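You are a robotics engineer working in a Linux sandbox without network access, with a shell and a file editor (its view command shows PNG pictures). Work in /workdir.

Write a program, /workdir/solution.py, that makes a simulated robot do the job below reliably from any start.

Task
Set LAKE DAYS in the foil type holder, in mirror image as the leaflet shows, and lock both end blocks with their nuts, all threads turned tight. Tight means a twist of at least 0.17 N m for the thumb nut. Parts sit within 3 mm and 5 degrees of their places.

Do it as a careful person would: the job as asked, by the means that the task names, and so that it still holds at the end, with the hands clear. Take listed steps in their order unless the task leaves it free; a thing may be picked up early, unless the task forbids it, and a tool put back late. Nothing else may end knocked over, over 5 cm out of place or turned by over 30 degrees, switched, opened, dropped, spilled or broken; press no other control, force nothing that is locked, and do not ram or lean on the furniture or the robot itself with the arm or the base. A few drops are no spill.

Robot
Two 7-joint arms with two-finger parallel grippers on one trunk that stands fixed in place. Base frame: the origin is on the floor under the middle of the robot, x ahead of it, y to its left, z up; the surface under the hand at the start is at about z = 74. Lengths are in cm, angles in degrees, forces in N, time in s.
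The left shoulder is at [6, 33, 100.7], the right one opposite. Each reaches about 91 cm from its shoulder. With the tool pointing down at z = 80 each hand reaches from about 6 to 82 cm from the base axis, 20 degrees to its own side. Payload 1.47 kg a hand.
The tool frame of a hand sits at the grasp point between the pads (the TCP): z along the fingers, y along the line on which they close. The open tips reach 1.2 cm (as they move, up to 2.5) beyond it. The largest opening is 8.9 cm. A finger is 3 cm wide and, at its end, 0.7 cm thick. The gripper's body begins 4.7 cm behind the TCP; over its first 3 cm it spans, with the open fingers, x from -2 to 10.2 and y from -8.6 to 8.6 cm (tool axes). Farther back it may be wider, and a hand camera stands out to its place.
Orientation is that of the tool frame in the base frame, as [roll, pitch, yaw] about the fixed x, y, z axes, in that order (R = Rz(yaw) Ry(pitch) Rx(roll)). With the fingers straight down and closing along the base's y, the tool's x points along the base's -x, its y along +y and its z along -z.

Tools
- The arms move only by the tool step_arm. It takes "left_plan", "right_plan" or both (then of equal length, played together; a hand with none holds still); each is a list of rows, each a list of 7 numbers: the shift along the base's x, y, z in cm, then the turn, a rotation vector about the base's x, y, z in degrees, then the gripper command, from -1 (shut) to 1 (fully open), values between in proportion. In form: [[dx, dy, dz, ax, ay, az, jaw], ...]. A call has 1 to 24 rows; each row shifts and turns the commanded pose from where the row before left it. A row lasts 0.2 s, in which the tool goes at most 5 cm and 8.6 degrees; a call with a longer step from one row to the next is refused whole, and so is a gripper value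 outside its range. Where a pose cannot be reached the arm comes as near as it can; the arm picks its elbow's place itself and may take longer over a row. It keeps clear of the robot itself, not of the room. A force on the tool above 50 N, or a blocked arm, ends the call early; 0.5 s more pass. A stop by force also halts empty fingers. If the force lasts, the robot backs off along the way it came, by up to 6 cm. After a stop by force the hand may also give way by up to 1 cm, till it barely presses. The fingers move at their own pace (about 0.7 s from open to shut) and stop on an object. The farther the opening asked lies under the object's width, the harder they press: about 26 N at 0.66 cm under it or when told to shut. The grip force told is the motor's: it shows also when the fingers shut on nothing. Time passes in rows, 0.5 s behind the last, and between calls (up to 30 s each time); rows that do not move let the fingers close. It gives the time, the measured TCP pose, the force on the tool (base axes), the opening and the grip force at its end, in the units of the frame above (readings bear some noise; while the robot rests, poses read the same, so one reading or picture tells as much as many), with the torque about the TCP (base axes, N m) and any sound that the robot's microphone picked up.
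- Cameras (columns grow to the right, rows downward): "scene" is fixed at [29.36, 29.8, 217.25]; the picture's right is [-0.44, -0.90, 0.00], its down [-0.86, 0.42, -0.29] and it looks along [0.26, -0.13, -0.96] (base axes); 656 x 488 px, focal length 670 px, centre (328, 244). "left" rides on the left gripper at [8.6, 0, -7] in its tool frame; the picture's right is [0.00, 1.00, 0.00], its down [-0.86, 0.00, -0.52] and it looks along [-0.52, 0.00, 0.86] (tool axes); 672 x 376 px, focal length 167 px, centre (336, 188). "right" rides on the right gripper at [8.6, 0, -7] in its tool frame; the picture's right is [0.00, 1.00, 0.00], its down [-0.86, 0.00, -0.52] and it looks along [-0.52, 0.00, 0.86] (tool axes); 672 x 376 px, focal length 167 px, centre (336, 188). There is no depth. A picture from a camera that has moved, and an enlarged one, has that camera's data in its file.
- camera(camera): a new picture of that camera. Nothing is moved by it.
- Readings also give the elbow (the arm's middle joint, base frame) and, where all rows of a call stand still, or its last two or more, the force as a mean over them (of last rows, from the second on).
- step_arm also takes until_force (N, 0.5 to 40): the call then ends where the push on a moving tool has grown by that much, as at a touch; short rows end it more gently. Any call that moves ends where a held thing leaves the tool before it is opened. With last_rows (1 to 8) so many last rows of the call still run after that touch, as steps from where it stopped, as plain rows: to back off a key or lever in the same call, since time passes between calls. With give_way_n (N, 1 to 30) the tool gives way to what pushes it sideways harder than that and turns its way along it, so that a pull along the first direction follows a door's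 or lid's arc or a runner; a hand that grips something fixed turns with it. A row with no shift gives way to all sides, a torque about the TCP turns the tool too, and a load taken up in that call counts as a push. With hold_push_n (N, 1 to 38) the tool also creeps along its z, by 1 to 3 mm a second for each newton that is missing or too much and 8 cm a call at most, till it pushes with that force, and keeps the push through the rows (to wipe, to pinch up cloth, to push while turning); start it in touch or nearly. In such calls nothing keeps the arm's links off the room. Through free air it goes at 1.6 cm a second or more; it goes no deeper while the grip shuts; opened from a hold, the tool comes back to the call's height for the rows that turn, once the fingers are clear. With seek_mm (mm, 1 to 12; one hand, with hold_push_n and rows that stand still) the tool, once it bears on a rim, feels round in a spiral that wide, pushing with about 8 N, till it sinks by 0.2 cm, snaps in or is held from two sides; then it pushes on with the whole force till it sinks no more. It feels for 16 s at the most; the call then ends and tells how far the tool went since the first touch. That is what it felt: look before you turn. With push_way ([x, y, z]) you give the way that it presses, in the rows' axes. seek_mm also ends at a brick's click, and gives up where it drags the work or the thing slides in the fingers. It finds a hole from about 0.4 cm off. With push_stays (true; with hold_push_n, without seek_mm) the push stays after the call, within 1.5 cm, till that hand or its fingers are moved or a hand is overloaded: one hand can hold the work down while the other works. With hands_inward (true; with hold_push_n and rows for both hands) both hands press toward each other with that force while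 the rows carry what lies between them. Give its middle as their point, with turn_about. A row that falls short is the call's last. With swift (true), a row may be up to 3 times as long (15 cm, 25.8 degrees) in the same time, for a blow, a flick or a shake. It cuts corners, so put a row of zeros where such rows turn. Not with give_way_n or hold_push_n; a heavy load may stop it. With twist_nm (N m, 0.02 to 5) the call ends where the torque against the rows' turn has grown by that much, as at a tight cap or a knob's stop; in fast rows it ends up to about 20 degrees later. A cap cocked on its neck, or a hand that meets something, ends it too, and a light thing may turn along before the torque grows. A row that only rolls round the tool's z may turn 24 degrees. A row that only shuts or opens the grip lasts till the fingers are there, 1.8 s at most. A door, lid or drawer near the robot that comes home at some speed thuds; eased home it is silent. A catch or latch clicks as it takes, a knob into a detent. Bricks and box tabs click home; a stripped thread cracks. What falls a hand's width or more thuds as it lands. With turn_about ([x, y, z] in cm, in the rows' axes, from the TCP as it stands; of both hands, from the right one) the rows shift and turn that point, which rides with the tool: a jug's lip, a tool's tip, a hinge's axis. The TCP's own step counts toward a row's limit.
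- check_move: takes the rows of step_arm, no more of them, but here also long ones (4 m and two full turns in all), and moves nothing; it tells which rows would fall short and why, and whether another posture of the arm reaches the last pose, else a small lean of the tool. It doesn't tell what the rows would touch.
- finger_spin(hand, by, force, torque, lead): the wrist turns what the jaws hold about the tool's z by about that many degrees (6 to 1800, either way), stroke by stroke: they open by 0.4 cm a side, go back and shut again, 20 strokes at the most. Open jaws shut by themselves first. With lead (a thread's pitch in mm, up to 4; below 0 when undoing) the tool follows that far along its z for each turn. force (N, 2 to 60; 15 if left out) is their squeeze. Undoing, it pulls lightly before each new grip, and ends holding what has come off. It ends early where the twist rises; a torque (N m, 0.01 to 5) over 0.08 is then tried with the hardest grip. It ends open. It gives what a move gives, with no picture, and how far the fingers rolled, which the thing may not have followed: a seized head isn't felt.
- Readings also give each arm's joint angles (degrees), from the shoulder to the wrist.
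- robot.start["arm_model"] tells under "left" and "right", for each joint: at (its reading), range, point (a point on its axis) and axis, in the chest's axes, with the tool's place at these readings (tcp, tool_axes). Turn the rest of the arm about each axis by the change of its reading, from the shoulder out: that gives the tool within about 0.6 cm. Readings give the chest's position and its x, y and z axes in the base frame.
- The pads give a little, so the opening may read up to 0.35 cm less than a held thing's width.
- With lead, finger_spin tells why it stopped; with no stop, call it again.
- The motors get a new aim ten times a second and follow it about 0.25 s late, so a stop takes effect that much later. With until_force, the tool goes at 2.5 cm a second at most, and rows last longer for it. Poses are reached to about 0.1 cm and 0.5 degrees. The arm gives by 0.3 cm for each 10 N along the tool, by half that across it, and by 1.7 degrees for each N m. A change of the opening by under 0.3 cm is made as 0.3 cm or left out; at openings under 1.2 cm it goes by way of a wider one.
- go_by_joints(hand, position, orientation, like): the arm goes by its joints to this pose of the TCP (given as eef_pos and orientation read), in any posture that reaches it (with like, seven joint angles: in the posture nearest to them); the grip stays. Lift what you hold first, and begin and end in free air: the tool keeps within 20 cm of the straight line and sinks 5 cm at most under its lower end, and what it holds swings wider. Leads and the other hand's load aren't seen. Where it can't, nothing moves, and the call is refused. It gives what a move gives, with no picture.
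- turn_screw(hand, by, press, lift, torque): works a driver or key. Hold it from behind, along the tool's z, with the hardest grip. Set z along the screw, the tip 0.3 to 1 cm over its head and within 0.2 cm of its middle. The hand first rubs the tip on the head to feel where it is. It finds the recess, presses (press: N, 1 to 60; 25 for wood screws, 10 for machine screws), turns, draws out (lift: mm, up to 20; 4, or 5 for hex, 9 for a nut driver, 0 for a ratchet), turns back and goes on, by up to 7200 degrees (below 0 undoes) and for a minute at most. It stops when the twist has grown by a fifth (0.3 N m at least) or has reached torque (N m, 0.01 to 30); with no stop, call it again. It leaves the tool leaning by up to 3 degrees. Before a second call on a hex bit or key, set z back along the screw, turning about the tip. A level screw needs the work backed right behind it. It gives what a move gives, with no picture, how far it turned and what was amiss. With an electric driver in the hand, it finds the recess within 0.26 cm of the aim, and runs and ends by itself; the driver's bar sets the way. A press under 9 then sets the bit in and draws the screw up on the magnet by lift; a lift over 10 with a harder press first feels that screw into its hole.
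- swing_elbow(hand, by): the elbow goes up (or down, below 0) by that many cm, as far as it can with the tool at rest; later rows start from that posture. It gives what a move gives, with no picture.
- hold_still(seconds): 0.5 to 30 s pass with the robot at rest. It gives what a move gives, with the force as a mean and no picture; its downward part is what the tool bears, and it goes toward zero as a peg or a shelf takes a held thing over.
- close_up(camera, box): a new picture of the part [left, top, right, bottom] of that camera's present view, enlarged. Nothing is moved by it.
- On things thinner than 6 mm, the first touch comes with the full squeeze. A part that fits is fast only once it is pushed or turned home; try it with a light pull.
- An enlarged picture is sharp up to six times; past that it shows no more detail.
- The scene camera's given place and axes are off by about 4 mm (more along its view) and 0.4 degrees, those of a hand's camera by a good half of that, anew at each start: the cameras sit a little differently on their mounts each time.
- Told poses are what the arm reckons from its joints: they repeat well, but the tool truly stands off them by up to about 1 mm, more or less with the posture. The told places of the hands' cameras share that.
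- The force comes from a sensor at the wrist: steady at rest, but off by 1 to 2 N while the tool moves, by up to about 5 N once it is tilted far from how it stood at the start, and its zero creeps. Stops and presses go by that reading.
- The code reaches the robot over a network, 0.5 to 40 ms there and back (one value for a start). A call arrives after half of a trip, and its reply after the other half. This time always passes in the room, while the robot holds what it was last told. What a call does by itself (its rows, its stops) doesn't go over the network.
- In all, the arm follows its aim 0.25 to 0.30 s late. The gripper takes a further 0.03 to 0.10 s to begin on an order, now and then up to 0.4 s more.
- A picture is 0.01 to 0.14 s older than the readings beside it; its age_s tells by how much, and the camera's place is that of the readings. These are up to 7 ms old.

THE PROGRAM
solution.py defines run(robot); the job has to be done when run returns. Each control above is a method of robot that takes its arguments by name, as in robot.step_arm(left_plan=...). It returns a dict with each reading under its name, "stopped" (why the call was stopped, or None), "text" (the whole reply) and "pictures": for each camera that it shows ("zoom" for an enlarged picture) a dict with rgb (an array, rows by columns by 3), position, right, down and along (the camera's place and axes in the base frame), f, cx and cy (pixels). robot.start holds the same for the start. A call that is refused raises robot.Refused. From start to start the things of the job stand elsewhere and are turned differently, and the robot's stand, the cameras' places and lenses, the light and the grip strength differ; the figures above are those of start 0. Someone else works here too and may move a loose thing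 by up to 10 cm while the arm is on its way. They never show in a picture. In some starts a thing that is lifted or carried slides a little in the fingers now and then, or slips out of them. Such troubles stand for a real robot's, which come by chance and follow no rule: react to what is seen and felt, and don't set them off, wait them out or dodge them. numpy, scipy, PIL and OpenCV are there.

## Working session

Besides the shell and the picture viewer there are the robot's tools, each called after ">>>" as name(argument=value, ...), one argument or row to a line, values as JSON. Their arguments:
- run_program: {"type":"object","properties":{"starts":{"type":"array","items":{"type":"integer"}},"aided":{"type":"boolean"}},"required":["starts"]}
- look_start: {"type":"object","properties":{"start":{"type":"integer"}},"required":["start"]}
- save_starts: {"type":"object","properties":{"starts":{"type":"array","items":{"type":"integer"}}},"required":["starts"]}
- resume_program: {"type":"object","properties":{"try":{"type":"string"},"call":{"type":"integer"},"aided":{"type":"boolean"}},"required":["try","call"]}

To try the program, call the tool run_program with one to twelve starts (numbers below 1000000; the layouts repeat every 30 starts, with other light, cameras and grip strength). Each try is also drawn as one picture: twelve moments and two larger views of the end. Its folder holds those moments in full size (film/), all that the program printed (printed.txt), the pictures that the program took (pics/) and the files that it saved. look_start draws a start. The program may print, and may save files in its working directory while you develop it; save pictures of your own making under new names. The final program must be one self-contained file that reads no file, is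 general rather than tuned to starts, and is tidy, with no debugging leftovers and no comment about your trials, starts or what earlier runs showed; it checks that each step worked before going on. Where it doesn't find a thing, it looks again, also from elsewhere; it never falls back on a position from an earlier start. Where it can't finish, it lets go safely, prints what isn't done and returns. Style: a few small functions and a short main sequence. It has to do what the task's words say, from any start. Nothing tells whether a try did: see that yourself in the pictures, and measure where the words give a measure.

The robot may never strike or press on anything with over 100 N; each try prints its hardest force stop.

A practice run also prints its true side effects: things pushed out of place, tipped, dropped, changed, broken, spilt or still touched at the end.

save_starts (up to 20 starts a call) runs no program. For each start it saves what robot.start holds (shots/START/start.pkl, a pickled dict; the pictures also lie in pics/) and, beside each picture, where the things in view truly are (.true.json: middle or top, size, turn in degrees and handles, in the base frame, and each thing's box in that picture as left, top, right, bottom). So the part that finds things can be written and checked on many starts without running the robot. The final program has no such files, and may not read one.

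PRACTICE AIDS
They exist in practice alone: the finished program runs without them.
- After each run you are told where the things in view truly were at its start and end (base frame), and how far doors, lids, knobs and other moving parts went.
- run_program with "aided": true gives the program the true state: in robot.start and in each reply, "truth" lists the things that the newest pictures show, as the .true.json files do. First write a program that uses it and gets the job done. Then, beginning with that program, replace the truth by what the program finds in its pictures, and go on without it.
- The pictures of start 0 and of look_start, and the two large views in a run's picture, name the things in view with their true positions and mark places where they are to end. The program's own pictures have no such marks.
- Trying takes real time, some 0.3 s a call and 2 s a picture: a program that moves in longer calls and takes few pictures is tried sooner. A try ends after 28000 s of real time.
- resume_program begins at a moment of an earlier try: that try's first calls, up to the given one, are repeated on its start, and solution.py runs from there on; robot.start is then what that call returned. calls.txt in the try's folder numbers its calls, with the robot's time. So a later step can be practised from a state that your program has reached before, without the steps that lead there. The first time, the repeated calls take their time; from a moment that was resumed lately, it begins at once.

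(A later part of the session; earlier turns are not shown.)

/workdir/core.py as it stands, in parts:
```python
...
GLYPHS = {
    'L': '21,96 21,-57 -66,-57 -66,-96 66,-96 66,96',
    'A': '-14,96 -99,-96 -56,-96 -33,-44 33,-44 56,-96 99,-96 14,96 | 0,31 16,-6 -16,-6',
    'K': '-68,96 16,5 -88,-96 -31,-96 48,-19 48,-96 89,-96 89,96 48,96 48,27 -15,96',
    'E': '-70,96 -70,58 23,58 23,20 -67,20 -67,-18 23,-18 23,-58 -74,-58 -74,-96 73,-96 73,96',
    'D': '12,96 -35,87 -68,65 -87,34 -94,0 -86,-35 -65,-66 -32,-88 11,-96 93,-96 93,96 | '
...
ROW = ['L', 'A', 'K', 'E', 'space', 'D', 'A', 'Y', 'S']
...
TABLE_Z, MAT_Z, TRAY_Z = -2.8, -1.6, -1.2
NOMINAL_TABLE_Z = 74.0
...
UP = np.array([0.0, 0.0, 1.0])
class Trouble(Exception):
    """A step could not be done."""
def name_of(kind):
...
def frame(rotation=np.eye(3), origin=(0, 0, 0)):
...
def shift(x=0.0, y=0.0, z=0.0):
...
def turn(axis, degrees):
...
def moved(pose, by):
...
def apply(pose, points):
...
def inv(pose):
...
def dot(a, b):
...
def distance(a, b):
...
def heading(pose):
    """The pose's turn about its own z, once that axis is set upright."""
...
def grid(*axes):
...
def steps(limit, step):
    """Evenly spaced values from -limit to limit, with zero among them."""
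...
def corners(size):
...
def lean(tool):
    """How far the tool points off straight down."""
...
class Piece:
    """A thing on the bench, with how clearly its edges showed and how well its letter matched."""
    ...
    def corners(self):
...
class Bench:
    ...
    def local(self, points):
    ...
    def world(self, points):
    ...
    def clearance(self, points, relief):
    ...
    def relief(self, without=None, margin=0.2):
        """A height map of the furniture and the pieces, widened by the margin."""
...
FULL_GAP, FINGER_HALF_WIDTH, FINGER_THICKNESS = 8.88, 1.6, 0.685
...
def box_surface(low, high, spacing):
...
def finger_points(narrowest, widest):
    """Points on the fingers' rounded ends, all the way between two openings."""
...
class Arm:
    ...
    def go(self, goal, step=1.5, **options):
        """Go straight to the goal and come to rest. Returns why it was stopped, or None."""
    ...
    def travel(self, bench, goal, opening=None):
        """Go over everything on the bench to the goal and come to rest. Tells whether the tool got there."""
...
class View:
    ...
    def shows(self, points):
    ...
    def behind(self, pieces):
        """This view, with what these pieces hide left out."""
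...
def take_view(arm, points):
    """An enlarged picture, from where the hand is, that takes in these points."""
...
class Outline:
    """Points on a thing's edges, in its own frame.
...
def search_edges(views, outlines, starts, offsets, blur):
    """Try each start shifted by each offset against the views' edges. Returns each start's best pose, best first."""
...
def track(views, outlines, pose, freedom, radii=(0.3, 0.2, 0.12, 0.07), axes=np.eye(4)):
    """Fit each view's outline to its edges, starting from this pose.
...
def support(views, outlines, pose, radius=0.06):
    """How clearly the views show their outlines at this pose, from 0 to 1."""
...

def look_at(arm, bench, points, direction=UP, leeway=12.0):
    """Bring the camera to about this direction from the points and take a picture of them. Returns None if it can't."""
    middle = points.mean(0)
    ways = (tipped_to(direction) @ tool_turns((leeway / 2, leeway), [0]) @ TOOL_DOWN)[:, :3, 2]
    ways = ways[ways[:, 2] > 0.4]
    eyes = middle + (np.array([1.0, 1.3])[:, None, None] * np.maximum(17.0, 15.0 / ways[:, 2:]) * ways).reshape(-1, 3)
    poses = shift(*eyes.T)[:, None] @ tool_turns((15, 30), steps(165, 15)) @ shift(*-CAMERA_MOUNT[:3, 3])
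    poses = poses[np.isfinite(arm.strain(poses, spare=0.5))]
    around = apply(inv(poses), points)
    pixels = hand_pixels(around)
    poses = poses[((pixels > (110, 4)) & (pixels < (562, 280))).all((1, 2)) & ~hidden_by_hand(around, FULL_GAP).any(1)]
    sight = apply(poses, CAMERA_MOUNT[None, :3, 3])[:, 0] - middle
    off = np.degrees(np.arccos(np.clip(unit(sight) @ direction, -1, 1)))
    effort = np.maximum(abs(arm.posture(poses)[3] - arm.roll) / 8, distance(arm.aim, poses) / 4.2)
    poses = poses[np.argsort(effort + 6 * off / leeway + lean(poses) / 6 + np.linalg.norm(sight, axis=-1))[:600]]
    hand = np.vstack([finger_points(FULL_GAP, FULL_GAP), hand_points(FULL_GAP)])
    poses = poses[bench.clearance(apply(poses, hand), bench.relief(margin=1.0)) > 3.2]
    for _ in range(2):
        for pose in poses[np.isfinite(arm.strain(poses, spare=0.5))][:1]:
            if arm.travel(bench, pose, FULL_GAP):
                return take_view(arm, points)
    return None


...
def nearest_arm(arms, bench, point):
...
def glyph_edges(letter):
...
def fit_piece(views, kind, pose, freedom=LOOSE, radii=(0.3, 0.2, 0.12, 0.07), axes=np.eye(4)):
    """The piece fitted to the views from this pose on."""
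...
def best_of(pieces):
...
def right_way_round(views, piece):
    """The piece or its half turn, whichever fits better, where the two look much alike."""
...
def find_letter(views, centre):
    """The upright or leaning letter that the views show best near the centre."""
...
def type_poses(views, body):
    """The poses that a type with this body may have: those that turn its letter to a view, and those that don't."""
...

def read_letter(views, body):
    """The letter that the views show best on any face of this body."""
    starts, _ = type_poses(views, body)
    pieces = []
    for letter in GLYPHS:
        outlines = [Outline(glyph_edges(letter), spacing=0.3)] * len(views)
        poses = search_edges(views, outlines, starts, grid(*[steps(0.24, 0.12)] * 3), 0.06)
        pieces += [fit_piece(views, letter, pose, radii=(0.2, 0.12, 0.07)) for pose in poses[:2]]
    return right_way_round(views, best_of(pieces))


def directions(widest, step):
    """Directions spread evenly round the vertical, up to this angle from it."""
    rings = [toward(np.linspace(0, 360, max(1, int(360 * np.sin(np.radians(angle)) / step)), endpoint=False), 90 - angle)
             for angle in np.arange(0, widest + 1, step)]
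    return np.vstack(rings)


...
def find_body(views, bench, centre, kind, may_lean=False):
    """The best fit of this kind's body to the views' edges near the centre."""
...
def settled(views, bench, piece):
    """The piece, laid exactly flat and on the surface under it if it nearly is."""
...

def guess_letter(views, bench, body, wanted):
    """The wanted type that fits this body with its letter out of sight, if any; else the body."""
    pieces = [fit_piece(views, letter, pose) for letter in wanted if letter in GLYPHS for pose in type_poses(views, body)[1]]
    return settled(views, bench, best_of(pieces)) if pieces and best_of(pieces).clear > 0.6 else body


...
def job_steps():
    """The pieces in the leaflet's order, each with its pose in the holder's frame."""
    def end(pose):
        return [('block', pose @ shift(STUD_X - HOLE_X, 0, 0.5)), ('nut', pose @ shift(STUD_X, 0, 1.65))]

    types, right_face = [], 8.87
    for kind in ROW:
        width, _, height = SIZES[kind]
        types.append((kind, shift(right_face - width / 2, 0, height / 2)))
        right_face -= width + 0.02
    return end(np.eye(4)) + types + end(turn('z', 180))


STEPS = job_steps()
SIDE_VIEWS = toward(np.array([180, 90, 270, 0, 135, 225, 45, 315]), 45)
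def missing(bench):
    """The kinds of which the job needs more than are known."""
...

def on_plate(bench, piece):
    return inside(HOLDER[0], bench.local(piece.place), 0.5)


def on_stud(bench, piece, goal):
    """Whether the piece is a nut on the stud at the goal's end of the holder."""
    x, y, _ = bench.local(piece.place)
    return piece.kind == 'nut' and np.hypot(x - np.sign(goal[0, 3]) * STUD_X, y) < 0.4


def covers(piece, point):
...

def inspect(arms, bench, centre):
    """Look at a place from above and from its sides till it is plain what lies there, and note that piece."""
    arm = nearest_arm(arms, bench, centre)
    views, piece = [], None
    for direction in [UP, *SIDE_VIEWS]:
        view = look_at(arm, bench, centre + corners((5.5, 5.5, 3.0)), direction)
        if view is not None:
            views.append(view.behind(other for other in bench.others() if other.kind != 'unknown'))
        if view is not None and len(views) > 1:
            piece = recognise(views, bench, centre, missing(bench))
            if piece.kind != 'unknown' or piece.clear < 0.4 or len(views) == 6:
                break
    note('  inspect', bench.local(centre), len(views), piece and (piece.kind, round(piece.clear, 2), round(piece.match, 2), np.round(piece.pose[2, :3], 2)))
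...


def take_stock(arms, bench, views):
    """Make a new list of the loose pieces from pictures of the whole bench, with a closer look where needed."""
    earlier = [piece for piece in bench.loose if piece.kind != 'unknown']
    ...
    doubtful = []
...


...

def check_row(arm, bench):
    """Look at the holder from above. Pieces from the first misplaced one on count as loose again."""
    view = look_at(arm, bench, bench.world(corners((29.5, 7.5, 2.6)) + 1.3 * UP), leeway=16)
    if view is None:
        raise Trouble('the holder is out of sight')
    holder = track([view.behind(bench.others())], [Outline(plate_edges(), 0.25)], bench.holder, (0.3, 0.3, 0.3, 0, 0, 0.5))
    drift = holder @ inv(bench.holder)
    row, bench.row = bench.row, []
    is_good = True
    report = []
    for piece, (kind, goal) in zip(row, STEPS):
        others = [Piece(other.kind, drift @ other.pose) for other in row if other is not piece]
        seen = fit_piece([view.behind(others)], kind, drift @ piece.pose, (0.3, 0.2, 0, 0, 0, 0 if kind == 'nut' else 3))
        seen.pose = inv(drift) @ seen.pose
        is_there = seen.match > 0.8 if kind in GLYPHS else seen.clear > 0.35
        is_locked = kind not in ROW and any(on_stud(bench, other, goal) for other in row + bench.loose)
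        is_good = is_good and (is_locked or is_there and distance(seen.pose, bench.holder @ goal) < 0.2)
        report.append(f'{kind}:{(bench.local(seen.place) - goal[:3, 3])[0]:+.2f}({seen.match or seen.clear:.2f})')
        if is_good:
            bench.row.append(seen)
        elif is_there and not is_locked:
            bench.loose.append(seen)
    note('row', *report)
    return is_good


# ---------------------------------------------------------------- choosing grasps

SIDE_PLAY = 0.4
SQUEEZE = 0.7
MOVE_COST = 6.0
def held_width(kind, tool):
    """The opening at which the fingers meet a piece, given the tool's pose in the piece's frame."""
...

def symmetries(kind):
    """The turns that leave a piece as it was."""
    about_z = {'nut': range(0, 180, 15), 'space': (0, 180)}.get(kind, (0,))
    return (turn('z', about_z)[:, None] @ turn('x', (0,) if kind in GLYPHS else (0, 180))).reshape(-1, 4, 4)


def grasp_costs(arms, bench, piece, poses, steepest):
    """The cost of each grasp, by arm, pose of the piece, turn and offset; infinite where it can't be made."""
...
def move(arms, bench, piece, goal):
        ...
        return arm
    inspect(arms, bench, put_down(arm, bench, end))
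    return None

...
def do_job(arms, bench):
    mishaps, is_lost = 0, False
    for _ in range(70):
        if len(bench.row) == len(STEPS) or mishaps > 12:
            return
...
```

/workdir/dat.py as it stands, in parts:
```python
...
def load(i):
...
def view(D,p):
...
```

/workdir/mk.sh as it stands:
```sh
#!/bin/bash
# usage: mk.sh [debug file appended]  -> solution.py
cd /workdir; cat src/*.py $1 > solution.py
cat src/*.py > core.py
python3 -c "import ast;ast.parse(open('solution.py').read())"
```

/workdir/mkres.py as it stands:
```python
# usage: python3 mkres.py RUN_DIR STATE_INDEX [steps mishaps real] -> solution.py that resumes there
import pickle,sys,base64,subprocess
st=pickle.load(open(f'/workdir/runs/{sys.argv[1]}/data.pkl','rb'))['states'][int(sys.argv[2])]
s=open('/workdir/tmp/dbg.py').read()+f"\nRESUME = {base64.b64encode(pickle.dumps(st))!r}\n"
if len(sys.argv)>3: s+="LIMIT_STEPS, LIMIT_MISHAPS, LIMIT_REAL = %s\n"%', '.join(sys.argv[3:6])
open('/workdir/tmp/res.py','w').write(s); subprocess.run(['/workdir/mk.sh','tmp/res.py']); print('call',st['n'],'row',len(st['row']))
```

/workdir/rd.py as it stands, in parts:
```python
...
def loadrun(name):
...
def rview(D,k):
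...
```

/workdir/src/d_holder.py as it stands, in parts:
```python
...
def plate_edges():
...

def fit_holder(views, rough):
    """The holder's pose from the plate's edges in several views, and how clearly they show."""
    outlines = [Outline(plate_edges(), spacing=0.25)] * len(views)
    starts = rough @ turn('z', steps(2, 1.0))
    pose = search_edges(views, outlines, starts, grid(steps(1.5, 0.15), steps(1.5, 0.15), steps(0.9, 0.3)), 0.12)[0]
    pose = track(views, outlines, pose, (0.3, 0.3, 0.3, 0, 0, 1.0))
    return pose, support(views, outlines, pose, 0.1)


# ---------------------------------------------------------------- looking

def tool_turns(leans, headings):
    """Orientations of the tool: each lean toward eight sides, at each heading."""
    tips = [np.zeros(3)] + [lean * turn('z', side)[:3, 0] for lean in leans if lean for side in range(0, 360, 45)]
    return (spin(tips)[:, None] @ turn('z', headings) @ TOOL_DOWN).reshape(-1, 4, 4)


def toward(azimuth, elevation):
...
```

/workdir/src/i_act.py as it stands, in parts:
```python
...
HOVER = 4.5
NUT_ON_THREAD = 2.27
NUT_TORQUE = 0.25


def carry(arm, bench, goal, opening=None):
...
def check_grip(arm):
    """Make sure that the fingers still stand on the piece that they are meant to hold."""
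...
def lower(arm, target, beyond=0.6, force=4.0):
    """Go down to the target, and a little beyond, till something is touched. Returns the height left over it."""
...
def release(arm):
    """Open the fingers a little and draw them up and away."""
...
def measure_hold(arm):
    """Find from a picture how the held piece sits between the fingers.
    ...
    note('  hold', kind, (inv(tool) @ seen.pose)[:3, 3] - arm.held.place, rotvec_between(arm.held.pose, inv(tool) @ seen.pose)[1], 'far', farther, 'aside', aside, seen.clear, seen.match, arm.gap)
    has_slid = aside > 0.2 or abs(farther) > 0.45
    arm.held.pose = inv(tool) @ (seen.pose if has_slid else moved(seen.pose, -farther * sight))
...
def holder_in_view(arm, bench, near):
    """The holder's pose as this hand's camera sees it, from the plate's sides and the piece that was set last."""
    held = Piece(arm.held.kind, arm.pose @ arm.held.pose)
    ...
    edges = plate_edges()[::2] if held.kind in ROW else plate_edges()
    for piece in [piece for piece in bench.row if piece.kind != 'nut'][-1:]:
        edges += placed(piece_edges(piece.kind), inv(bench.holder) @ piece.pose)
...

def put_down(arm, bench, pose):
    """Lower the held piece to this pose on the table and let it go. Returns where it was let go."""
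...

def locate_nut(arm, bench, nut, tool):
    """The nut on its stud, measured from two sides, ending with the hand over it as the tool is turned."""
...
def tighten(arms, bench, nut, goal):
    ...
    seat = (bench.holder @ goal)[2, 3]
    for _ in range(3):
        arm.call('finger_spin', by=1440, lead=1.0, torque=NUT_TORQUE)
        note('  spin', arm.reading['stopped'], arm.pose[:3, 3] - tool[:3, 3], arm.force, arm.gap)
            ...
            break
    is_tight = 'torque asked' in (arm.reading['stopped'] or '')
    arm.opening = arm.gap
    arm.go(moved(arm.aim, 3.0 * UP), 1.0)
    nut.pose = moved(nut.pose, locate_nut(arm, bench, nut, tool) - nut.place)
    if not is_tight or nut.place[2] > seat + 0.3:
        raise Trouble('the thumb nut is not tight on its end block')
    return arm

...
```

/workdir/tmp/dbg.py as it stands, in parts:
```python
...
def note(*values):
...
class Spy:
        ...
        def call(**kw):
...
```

```bash
cd /workdir && cp -r src tmp/src_014 && cat > tmp/t_holder.py <<'EOF'
import sys; sys.path.insert(0,'/workdir')
from rd import *
import json,glob
def true_holder(i):
    for f in glob.glob(f'/workdir/shots/{i}/pics/*scene*.true.json')+glob.glob(f'/workdir/shots/{i}/*scene*.true.json'):
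        d=json.load(open(f)); 
        L=d if isinstance(d,list) else d.get('things') or list(d.values())[0]
        for t in L:
            if 'holder' in t['name']: return t
for i in (5,2,3,7,8,10,11,15,17,18,22,0):
    D=loadrun(f'014_start{i}')
    V=[rview(D,k) for k in list(range(3,13))+list(range(15,25))]
    t=true_holder(i); c=np.array(t.get('centre') or t.get('middle')); 
    true=shift(c[0]-5.05,c[1],76.8)@turn('z',-90)
    rough=true@shift(0.5,-0.4,0)@turn('z',1)
    t0=time.time()
    pose,clear=fit_holder(V,rough)
    print(i,(inv(true)@pose)[:3,3].round(2),round(heading(pose)+90,2),round(clear,2),round(time.time()-t0,1))
EOF
python3 - <<'EOF'
import re
p='/workdir/src/d_holder.py'; s=open(p).read()
old=s[s.index('def fit_holder'):s.index('# ---------------------------------------------------------------- looking')]
new='''def fit_holder(views, rough):
    """The holder's pose, as the mean over the views that show most of the plate, and how clearly its edges show."""
    outlines = [Outline(plate_edges(), spacing=0.25)] * len(views)
    starts = rough @ turn('z', steps(2, 1.0))
    pose = search_edges(views, outlines, starts, grid(steps(1.5, 0.15), steps(1.5, 0.15), steps(0.9, 0.3)), 0.12)[0]
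    pose = track(views, outlines, pose, (0.3, 0.3, 0.3, 0, 0, 1.0))
    if abs(pose[2, 3] + TABLE_Z - NOMINAL_TABLE_Z) < 0.35:
        pose[2, 3] = NOMINAL_TABLE_Z - TABLE_Z
    views = [view for view in views if view.shows(apply(pose, outlines[0].points)).mean() > 0.7]
    fits = [track([view], outlines, pose, (0.3, 0.3, 0, 0, 0, 1.0)) for view in views]
    if not fits:
        return pose, 0.0
    mean = frame(turn('z', np.mean([heading(fit) for fit in fits]))[:3, :3], np.mean(fits, 0)[:3, 3])
    return mean, np.mean([support([view], outlines, fit, 0.1) for view, fit in zip(views, fits)])


'''
open(p,'w').write(s.replace(old,new))
EOF
./mk.sh tmp/dbg.py; python3 tmp/t_holder.py; grep -l -i crack runs/014_*/calls.txt
```

```text
5 [-0.11 -0.1   0.  ] -0.0 0.72 2.1
2 [-0.06 -0.14  0.  ] 0.01 0.73 1.9
3 [-0.05 -0.14  0.  ] 0.12 0.72 1.7
7 [-0.04 -0.09  0.  ] -0.14 0.74 1.7
8 [-0.06 -0.11  0.  ] 0.02 0.74 1.7Traceback (most recent call last):
  File "/workdir/tmp/t_holder.py", line 13, in <module>
    t=true_holder(i); c=np.array(t.get('centre') or t.get('middle'));
                                 ^^^^^
AttributeError: 'NoneType' object has no attribute 'get'
```

```bash
cd /workdir && sed -i "s#glob.glob(f'/workdir/shots/{i}/pics/\*scene\*.true.json')+glob.glob(f'/workdir/shots/{i}/\*scene\*.true.json')#glob.glob(f'/workdir/shots/{i}/**/*.true.json',recursive=True)#" tmp/t_holder.py && sed -i "s#t=true_holder(i); c=#t=true_holder(i) or dict(centre=D['states'][0]['holder'] and (np.array(D['states'][0]['holder'])[:3,3]+(5.05,0,0)).tolist()); c=#" tmp/t_holder.py && python3 tmp/t_holder.py
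```

```text
5 [-0.11 -0.1   0.  ] -0.0 0.72 2.0
2 [-0.06 -0.14  0.  ] 0.01 0.73 1.8
3 [-0.05 -0.14  0.  ] 0.12 0.72 1.8
7 [-0.04 -0.09  0.  ] -0.14 0.74 1.8
8 [-0.06 -0.11  0.  ] 0.02 0.74 1.8
10 [ 0.03 -0.07  0.  ] -0.08 0.71 1.7
11 [ 0.03 -0.17  0.  ] 0.04 0.69 1.7
15 [-0.03 -0.17  0.  ] -0.05 0.66 1.7
17 [ 0.   -0.11  0.  ] 0.09 0.71 1.4
18 [-0.02 -0.06  0.  ] 0.02 0.72 1.4
22 [-0.03 -0.18  0.  ] 0.06 0.72 1.4
0 [-0.01  0.05  0.  ] -0.08 0.71 1.4
```

```bash
cd /workdir && python3 - <<'EOF'
def edit(name, *pairs):
    p=f'/workdir/src/{name}.py'; s=open(p).read()
    for old,new in pairs:
        if isinstance(old,tuple):
            a=s.index(old[0]); b=s.index(old[1],a) if old[1] else len(s)
            s=s[:a]+new+s[b:]
        else:
            assert s.count(old)==1,(name,old,s.count(old))
            s=s.replace(old,new)
    open(p,'w').write(s)

edit('d_holder',
 (('def look_at(', '    middle = points.mean(0)'), '''def aim_camera(arm, bench, points, direction=UP, leeway=12.0):
    """Bring the camera to about this direction from the points, with all of them in sight. Tells whether it could."""
'''),
 ('''            if arm.travel(bench, pose, FULL_GAP):
                return take_view(arm, points)
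    return None
''','''            if arm.travel(bench, pose, FULL_GAP):
                return True
    return False
'''))

edit('f_shapes',
 (('def read_letter(', 'def directions('), '''def read_letter(views, body, letters):
    """Of these letters, the one that the views show best on any face of this body."""
    starts, _ = type_poses(views, body)
    pieces = []
    for letter in letters:
        outlines = [Outline(glyph_edges(letter), spacing=0.3)] * len(views)
        poses = search_edges(views, outlines, starts, grid(*[steps(0.24, 0.12)] * 3), 0.06)
        pieces += [fit_piece(views, letter, pose, radii=(0.2, 0.12, 0.07)) for pose in poses[:2]]
    return right_way_round(views, best_of(pieces))


'''),
 (('def guess_letter(', None), '''def guess_letter(views, bench, body, letters):
    """One of these types that fits the body: by a faint letter, or with its letter out of sight. Else the body."""
    if not letters:
        return body
    piece = read_letter(views, body, letters)
    if piece.match < 0.6:
        piece = best_of([fit_piece(views, letter, pose) for letter in letters for pose in type_poses(views, body)[1]] or [body])
    return settled(views, bench, piece) if piece.clear > 0.55 and piece is not body else body


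def recognise(views, bench, centre, kinds):
    """The piece of one of these kinds that close views show near the centre; 'unknown' if they leave a doubt."""
    letter = find_letter(views, centre)
    if letter.match > 0.86 and letter.clear > 0.6:
        return settled(views, bench, letter)
    letters, plain = [kind for kind in kinds if kind in GLYPHS], [kind for kind in kinds if kind not in GLYPHS]
    bodies = [find_body(views, bench, centre, kind) for kind in (*plain, *'LSKA')]
    if len(views) >= 4 and best_of(bodies).clear < 0.6:
        bodies += [find_body(views, bench, centre, kind, may_lean=True) for kind in (*plain, *'LK') if kind != 'nut']
    body = best_of(bodies)
    if body.kind not in GLYPHS:
        if body.clear > max(0.6, 0.06 + max(other.clear for other in bodies if other.kind != body.kind)):
            return settled(views, bench, right_way_round(views, body))
    elif body.clear > 0.6 and letters:
        letter = read_letter(views, body, letters)
        if letter.match > 0.72 and letter.clear > 0.6:
            return settled(views, bench, letter)
    return Piece('unknown', body.pose, body.clear)


'''))

edit('g_stock',
 ('right_face -= width + 0.02','right_face -= width + 0.025'),
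 ('''def on_plate(bench, piece):''','''def unaccounted(bench):
    """The kinds that an unknown thing may be: the missing ones, and spare letters that aren't known yet."""
    return sorted(set(missing(bench)) | set(GLYPHS) - {piece.kind for piece in bench.others()})


def on_plate(bench, piece):'''),
 ('''    """Whether the piece is a nut on the stud at the goal's end of the holder."""
    x, y, _ = bench.local(piece.place)
    return piece.kind == 'nut' and np.hypot(''','''    """Whether the piece is a nut that sits right side up on the stud at the goal's end of the holder."""
    x, y, _ = bench.local(piece.place)
    return piece.kind == 'nut' and piece.pose[2, 2] > 0 and np.hypot('''),
 (('def inspect(', 'def take_stock('), '''def inspect(arms, bench, centre, top=UP):
    """Look at a place from above and from its sides till it is plain what lies there, and note that piece.

    A piece without a letter looks the same from both faces; its top is taken to be the one toward the given direction.
    """
    arm = nearest_arm(arms, bench, centre)
    points = centre + box_surface((-2.75, -2.75, -1.5), (2.75, 2.75, 1.5), 3.0)
    views, piece = [], Piece('unknown', shift(*centre))
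    for direction in [UP, *SIDE_VIEWS]:
        if not aim_camera(arm, bench, points, direction):
            continue
        views.append(take_view(arm, points).behind(other for other in bench.others() if other.kind != 'unknown'))
        if len(views) > 1:
            piece = recognise(views, bench, centre, unaccounted(bench))
            is_nothing = piece.clear < 0.47 and len(views) >= (4 if missing(bench) else 2)
            if piece.kind != 'unknown' or is_nothing or len(views) == 6:
                break
    note('  inspect', bench.local(centre), len(views), piece.kind, piece.clear, piece.match, piece.pose[2, :3])
    if piece.clear < 0.52 or any(covers(other, piece.place) for other in bench.others()):
        return
    if piece.kind == 'unknown':
        piece = guess_letter(views, bench, piece, [kind for kind in missing(bench) if kind in GLYPHS])
        note('  guess', piece.kind, piece.clear, piece.match, piece.pose[2, :3])
    if piece.kind not in GLYPHS and dot(piece.pose[:3, 2], top) < 0:
        piece.pose = piece.pose @ turn('x', 180)
    bench.loose.append(piece)


'''),
 (('def check_row(', None), '''def check_row(arm, bench):
    """Look at the holder from above. Pieces from the first misplaced one on count as loose again."""
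    if not aim_camera(arm, bench, bench.world(box_surface((-14.5, -3.6, 0), (14.5, 3.6, 2.5), 3.6)), leeway=16):
        raise Trouble('the holder is out of sight')
    views = [take_view(arm, bench.world(corners((11.0, 7.5, 2.6)) + (x, 0, 1.3))) for x in (-9.3, 0, 9.3)]
    holder = track([view.behind(bench.others()) for view in views], [Outline(plate_edges(), 0.25)] * 3, bench.holder,
                   (0.3, 0.3, 0.3, 0, 0, 0.5))
    drift = holder @ inv(bench.holder)
    row, bench.row = bench.row, []
    is_good = True
    report = []
    for piece, (kind, goal) in zip(row, STEPS):
        others = [Piece(other.kind, drift @ other.pose) for other in row if other is not piece]
        seen = fit_piece([view.behind(others) for view in views], kind, drift @ piece.pose,
                         (0.3, 0.2, 0, 0, 0, 0 if kind == 'nut' else 3))
        seen.pose = inv(drift) @ seen.pose
        is_there = seen.match > 0.8 if kind in GLYPHS else seen.clear > 0.35
        is_locked = kind not in ROW and any(on_stud(bench, other, goal) for other in row + bench.loose)
        leeway = 0.15 if kind in ROW and piece is row[-1] else 0.27
        is_good = is_good and (is_locked or is_there and distance(seen.pose, bench.holder @ goal) < leeway)
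        report.append(f'{kind}:{(bench.local(seen.place) - goal[:3, 3])[0]:+.2f}({seen.match or seen.clear:.2f})')
        if is_good:
            bench.row.append(seen)
        elif is_there and not is_locked:
            bench.loose.append(seen)
    note('row', bench.local(holder[:3, 3]), *report)
    return is_good


'''))

edit('h_plan',
 (('def symmetries(', 'def grasp_costs('), '''def symmetries(kind):
    """The turns that leave a piece as it was."""
    return turn('z', {'nut': range(0, 180, 15), 'space': (0, 180)}.get(kind, (0,)))


'''))

edit('i_act',
 (('def put_down(', 'def locate_nut('), '''def put_down(arm, bench, tool):
    """Take the tool to this pose over the table, lower the held piece till it touches and let it go."""
    carry(arm, bench, moved(tool, HOVER * UP))
    if lower(arm, tool, beyond=1.5) > 1.8:
        bench.loose.append(Piece('unknown', tool @ arm.held.pose))
        raise Trouble(f'something lies where {name_of(arm.held.kind)} was to be put down')
    release(arm)


def put_in_holder(arm, bench, goal):
    """Lower the held piece to this pose in the holder's frame; a type comes down a little aside and is slid home."""
    kind = arm.held.kind
    landing = shift(x=-0.4) @ goal if kind in ROW else goal
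    over, force, seated = (2.2 * UP, 4.5, 0.22) if kind == 'nut' else (3.2 * UP, 6.0, 0.45)
    carry(arm, bench, moved(bench.holder @ landing @ inv(arm.held.pose), over))
    for attempt, offset in enumerate(TRIAL_OFFSETS):
        measure_hold(arm)
        grasp = inv(arm.held.pose)
        width = held_width(kind, grasp)
        fingers = apply(bench.holder @ goal @ grasp, finger_points(width, width + 2 * SIDE_PLAY))
        if bench.clearance(fingers, bench.relief(margin=0.0)) < -0.1 or lean(bench.holder @ goal @ grasp) > 28:
            raise Trouble(f'{name_of(kind)} sits too badly in the fingers to be set')
        target = holder_in_view(arm, bench, (bench.holder @ goal)[:3, 3]) @ shift(*offset) @ landing @ grasp
        for _ in range(2):
            arm.go(moved(target, over))
        height = lower(arm, target, force=force * (1.5 if attempt else 1.0))
        check_grip(arm)
        if height < seated:
            break
        arm.go(moved(target, over))
    else:
        raise Trouble(f'{name_of(kind)} does not go down into its place')
    if kind in ROW:
        slide_home(arm, bench, goal)
    release(arm)


def slide_home(arm, bench, goal):
    """Slide the held type along the rails till the camera shows it at its place."""
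    for _ in range(4):
        view = measure_hold(arm)
        holder = holder_in_view(arm, bench, (bench.holder @ goal)[:3, 3])
        eye, place = apply(inv(holder), np.array([view.eye, (arm.pose @ arm.held.pose)[:3, 3]]))
        short = goal[0, 3] - place[0] - (eye - place)[0] * (goal[2, 3] - place[2]) / (eye - place)[2]
        note('  slide', place - goal[:3, 3], short, arm.force)
        if abs(short) < 0.04 or arm.go(moved(arm.aim, np.clip(short, -0.8, 0.8) * holder[:3, 0]), 0.1, until_force=6.0):
            return


'''),
 ('NUT_TORQUE = 0.25\n', 'NUT_TORQUE = 0.25\nTRIAL_OFFSETS = [(0, 0), (0, 0), (0, 0.1), (0, -0.1), (-0.12, 0), (0.12, 0)]\n'),
 ('has_slid = aside > 0.2 or abs(farther) > 0.45','has_slid = aside > 0.2 or abs(farther) > 0.65'),
 ('''from the plate's sides and the piece that was set last."""''','''from the plate's edges and the pieces that were set last."""'''),
 ("if piece.kind != 'nut'][-1:]:","if piece.kind not in ('nut', 'space')][-2:]:"),
 ('''    for _ in range(3):
        arm.call('finger_spin\'''','''    for _ in range(1 if place[2] < seat + 0.2 else 4):
        arm.call('finger_spin\''''),
 ('''    if not is_tight or nut.place[2] > seat + 0.3:
        raise Trouble('the thumb nut is not tight on its end block')
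''','''    is_down = nut.place[2] < seat + 0.3
    if is_down and not arm_stopped:
        nut.pose = nut.pose @ turn('x', 180)
        raise Trouble('the thumb nut does not bite this way up')
    if not (is_down and 'torque asked' in (arm_stopped or '')):
        raise Trouble('the thumb nut is not tight on its end block')
'''),
 ('''    is_tight = 'torque asked' in (arm.reading['stopped'] or '')
''','''    arm_stopped = arm.reading['stopped']
'''))

edit('z_main',
 ('''    inspect(arms, bench, put_down(arm, bench, end))
''','''    put_down(arm, bench, end @ grasp)
    inspect(arms, bench, end[:3, 3], end[:3, 2])
'''),
 ('range(70)','range(100)'),('mishaps > 12','mishaps > 20'))
EOF
sed -i 's/arm_stopped/stopped/g' src/i_act.py; grep -n "look_at" src/*.py; sed -i 's/^LIMIT_STEPS, LIMIT_MISHAPS, LIMIT_REAL = .*/LIMIT_STEPS, LIMIT_MISHAPS, LIMIT_REAL = 13, 8, 4500/' tmp/dbg.py; python3 mkres.py 014_start22 4 2 4 2000
```

```text
call 161 row 1
```

>>> resume_program(
  try="014_start22",
  call=161,
)

```text
start 22: the program ran to its end; ended at 718 s after 108 calls; force stops 0; side effects: none; picture: runs/017_start22/film.png
truly, at the start (base frame, cm): letter l type middle [55.5, 7.7, 76.8], turned -4.0 degrees; letter a type middle [46.5, -41.0, 75.2], turned -1.0 degrees; letter k type middle [47.3, 22.2, 75.7], turned -64.0 degrees; letter e type middle [49.9, -45.0, 76.4], turned -114.0 degrees; word space middle [73.4, -30.2, 76.2], turned 171.0 degrees; letter d type middle [77.7, 10.4, 76.4], turned 122.0 degrees; letter a type middle [53.7, 31.3, 76.4], turned 137.0 degrees; letter y type middle [71.7, -35.8, 76.4], turned 117.0 degrees; letter s type middle [60.8, -53.6, 76.4], turned -164.0 degrees; end block middle [72.5, -43.4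, 76.5], turned -90.0 degrees; end block middle [72.5, 22.6, 76.5], turned -90.0 degrees; thumb nut middle [71.7, -52.7, 75.8], turned -16.0 degrees; thumb nut middle [49.2, 1.3, 75.8], turned 152.0 degrees; letter n type middle [55.8, 16.0, 76.8], turned -90.0 degrees; letter f type middle [62.2, 10.2, 76.8], turned -90.0 degrees; type holder middle [65.2, -11.5, 77.0], turned -90.0 degrees
truly, at the end (base frame, cm): letter l type middle [55.5, 7.7, 76.8], turned -4.0 degrees; letter a type middle [46.5, -41.0, 75.2], turned -1.0 degrees; letter k type middle [47.3, 22.2, 75.7], turned -64.0 degrees; letter e type middle [49.9, -45.0, 76.4], turned -114.0 degrees; word space middle [73.4, -30.2, 76.2], turned 171.0 degrees; letter d type middle [77.7, 10.4, 76.4], turned 122.0 degrees; letter a type middle [53.7, 31.3, 76.4], turned 137.0 degrees; letter y type middle [71.7, -35.8, 76.4], turned 117.0 degrees; letter s type middle [60.8, -53.6, 76.4], turned -164.0 degrees; end block middle [59.9, -22.9, 77.3], turned -90.0 degrees; end block middle [72.5, 22.6, 76.5], turned -90.0 degrees; thumb nut middle [60.0, -23.9, 78.4], turned -132.0 degrees; thumb nut middle [49.2, 1.3, 75.8], turned 152.0 degrees; letter r type middle [55.8, -44.8, 76.8], turned -90.0 degrees
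Trying again: the thumb nut does not bite this way up.
404s the thumb nut does not bite this way up
set 2 sim 718 real 711 pics 43
```

```bash
cd /workdir && cut -c1-170 runs/017_start22/log.txt
```

```text
[0s c161 p0] HOLDER [ 59.96 -11.46  76.84] -90.1
[0s c161 p0] STOCK block:0.00 D:0.00 A:0.00 K:0.00 Y:0.00 S:0.00 space:0.00 A:0.00 R:0.00 E:0.00 nut:0.00 L:0.00 N:0.00 F:0.00 nut:0.00 {}
[0s c161 p0] STATE 0
[329s c165 p2]   nut [12.38 -0.01  1.68] 0.67
[332s c166 p2]   lower [-0.01  0.   -0.06] [ 0.  -0.4 -0.2] 3.2 False
[395s c167 p2]   spin None [ 0.01  0.03 -0.54] [ 0.1 -0.5 -0.2] 3.6
[404s c172 p4]   nut [12.44 -0.05  1.71] 0.67
[404s c172 p4] TROUBLE the thumb nut does not bite this way up
[410s c178 p7] row [-0.08 -0.05 -0.09] block:+0.11(0.60)
[442s c210 p27] STATE 1
[442s c210 p27] MOVE nut right False [12.44 -0.05  1.71] 60.0 30.0 442.1
[458s c212 p28]   again nut [-0.03  0.03  0.  ] 0.02 0.75 0.0
[461s c213 p28]   grasp [ 0.02 -0.   -0.05] [-0.4  0.5  0.3] False
[462s c214 p28]   grip 2.4 2.4 [-0.1  0.4  2.9]
[472s c217 p28]   lower [ 0.04  0.04 -0.04] [-0.1 -0.2 -0.7] 2.4 True
[485s c224 p30]   inspect [-11.43 -20.98  -1.6 ] 2 nut 0.66 0.0 [-0. -1.  0.]
[485s c224 p30] STATE 2
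[485s c224 p30] MOVE nut left False [-11.45 -21.07  -1.47] 37.63 30.0 484.9
[494s c226 p31]   again nut [ 0.14 -0.31  0.  ] 1.62 0.58 0.0
[497s c227 p31]   grasp [0.01 0.02 0.05] [ 0.5 -0.1 -0.6] False
[498s c228 p31]   grip 2.4 2.4 [ 0.6 -0.2 -0.6]
[508s c231 p31]   lower [ 0.02 -0.05  0.3 ] [ 0.6 -0.1  0. ] 2.4 True
[522s c238 p33]   inspect [  0.57 -17.96  -1.74] 2 nut 0.81 0.0 [-0. -0.  1.]
[522s c238 p33] STATE 3
[522s c238 p33] MOVE nut right True [  0.56 -18.03  -2.15] 7.5 7.5 522.4
[530s c240 p34]   again nut [0.   0.02 0.  ] 0.01 0.66 0.0
[532s c241 p34]   grasp [-0.02 -0.06  0.02] [-0.2  0.2 -0.7] False
[534s c242 p34]   grip 2.4 2.4 [-0.4 -0.1 -0.6]
[538s c245 p35]   hold nut [-0.01 -0.03 -0.06] -0.57 far -0.04 aside 0.05 0.74 0.0 2.4
[538s c246 p36]   holder [-0.16 -0.05] 0.24 0.68
[542s c249 p36]   lower [-0.03 -0.09  0.  ] [ 0.8 -1.9 -0.4] 2.4 True
[545s c251 p36] STATE 4
[552s c255 p38]   nut [12.41 -0.02  2.26] 0.7
[555s c256 p38]   lower [0.02 0.01 0.07] [ 0.   0.4 -0.7] 3.2 False
[616s c257 p38]   spin None [-0.02  0.01 -0.22] [-0.3  0.4 -0.2] 3.55
[684s c258 p38]   spin None [ 0.09  0.04 -0.53] [-0.4  0.1 -0.3] 3.6
[704s c259 p38]    STOP finger_spin the twist at the wrist rose to the torque asked for
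[704s c259 p38]   spin the twist at the wrist rose to the torque asked for [ 0.11  0.03 -0.51] [-0.3  0.4 -0.5] 3.52
[711s c264 p40]   nut [12.43 -0.01  1.7 ] 0.66
[714s c268 p43] row [-0.05 -0.08 -0.07] block:+0.08(0.76) nut:+0.06(0.75)
```

```bash
cd /workdir && ./mk.sh tmp/dbg.py
```

```text
(no output)
```

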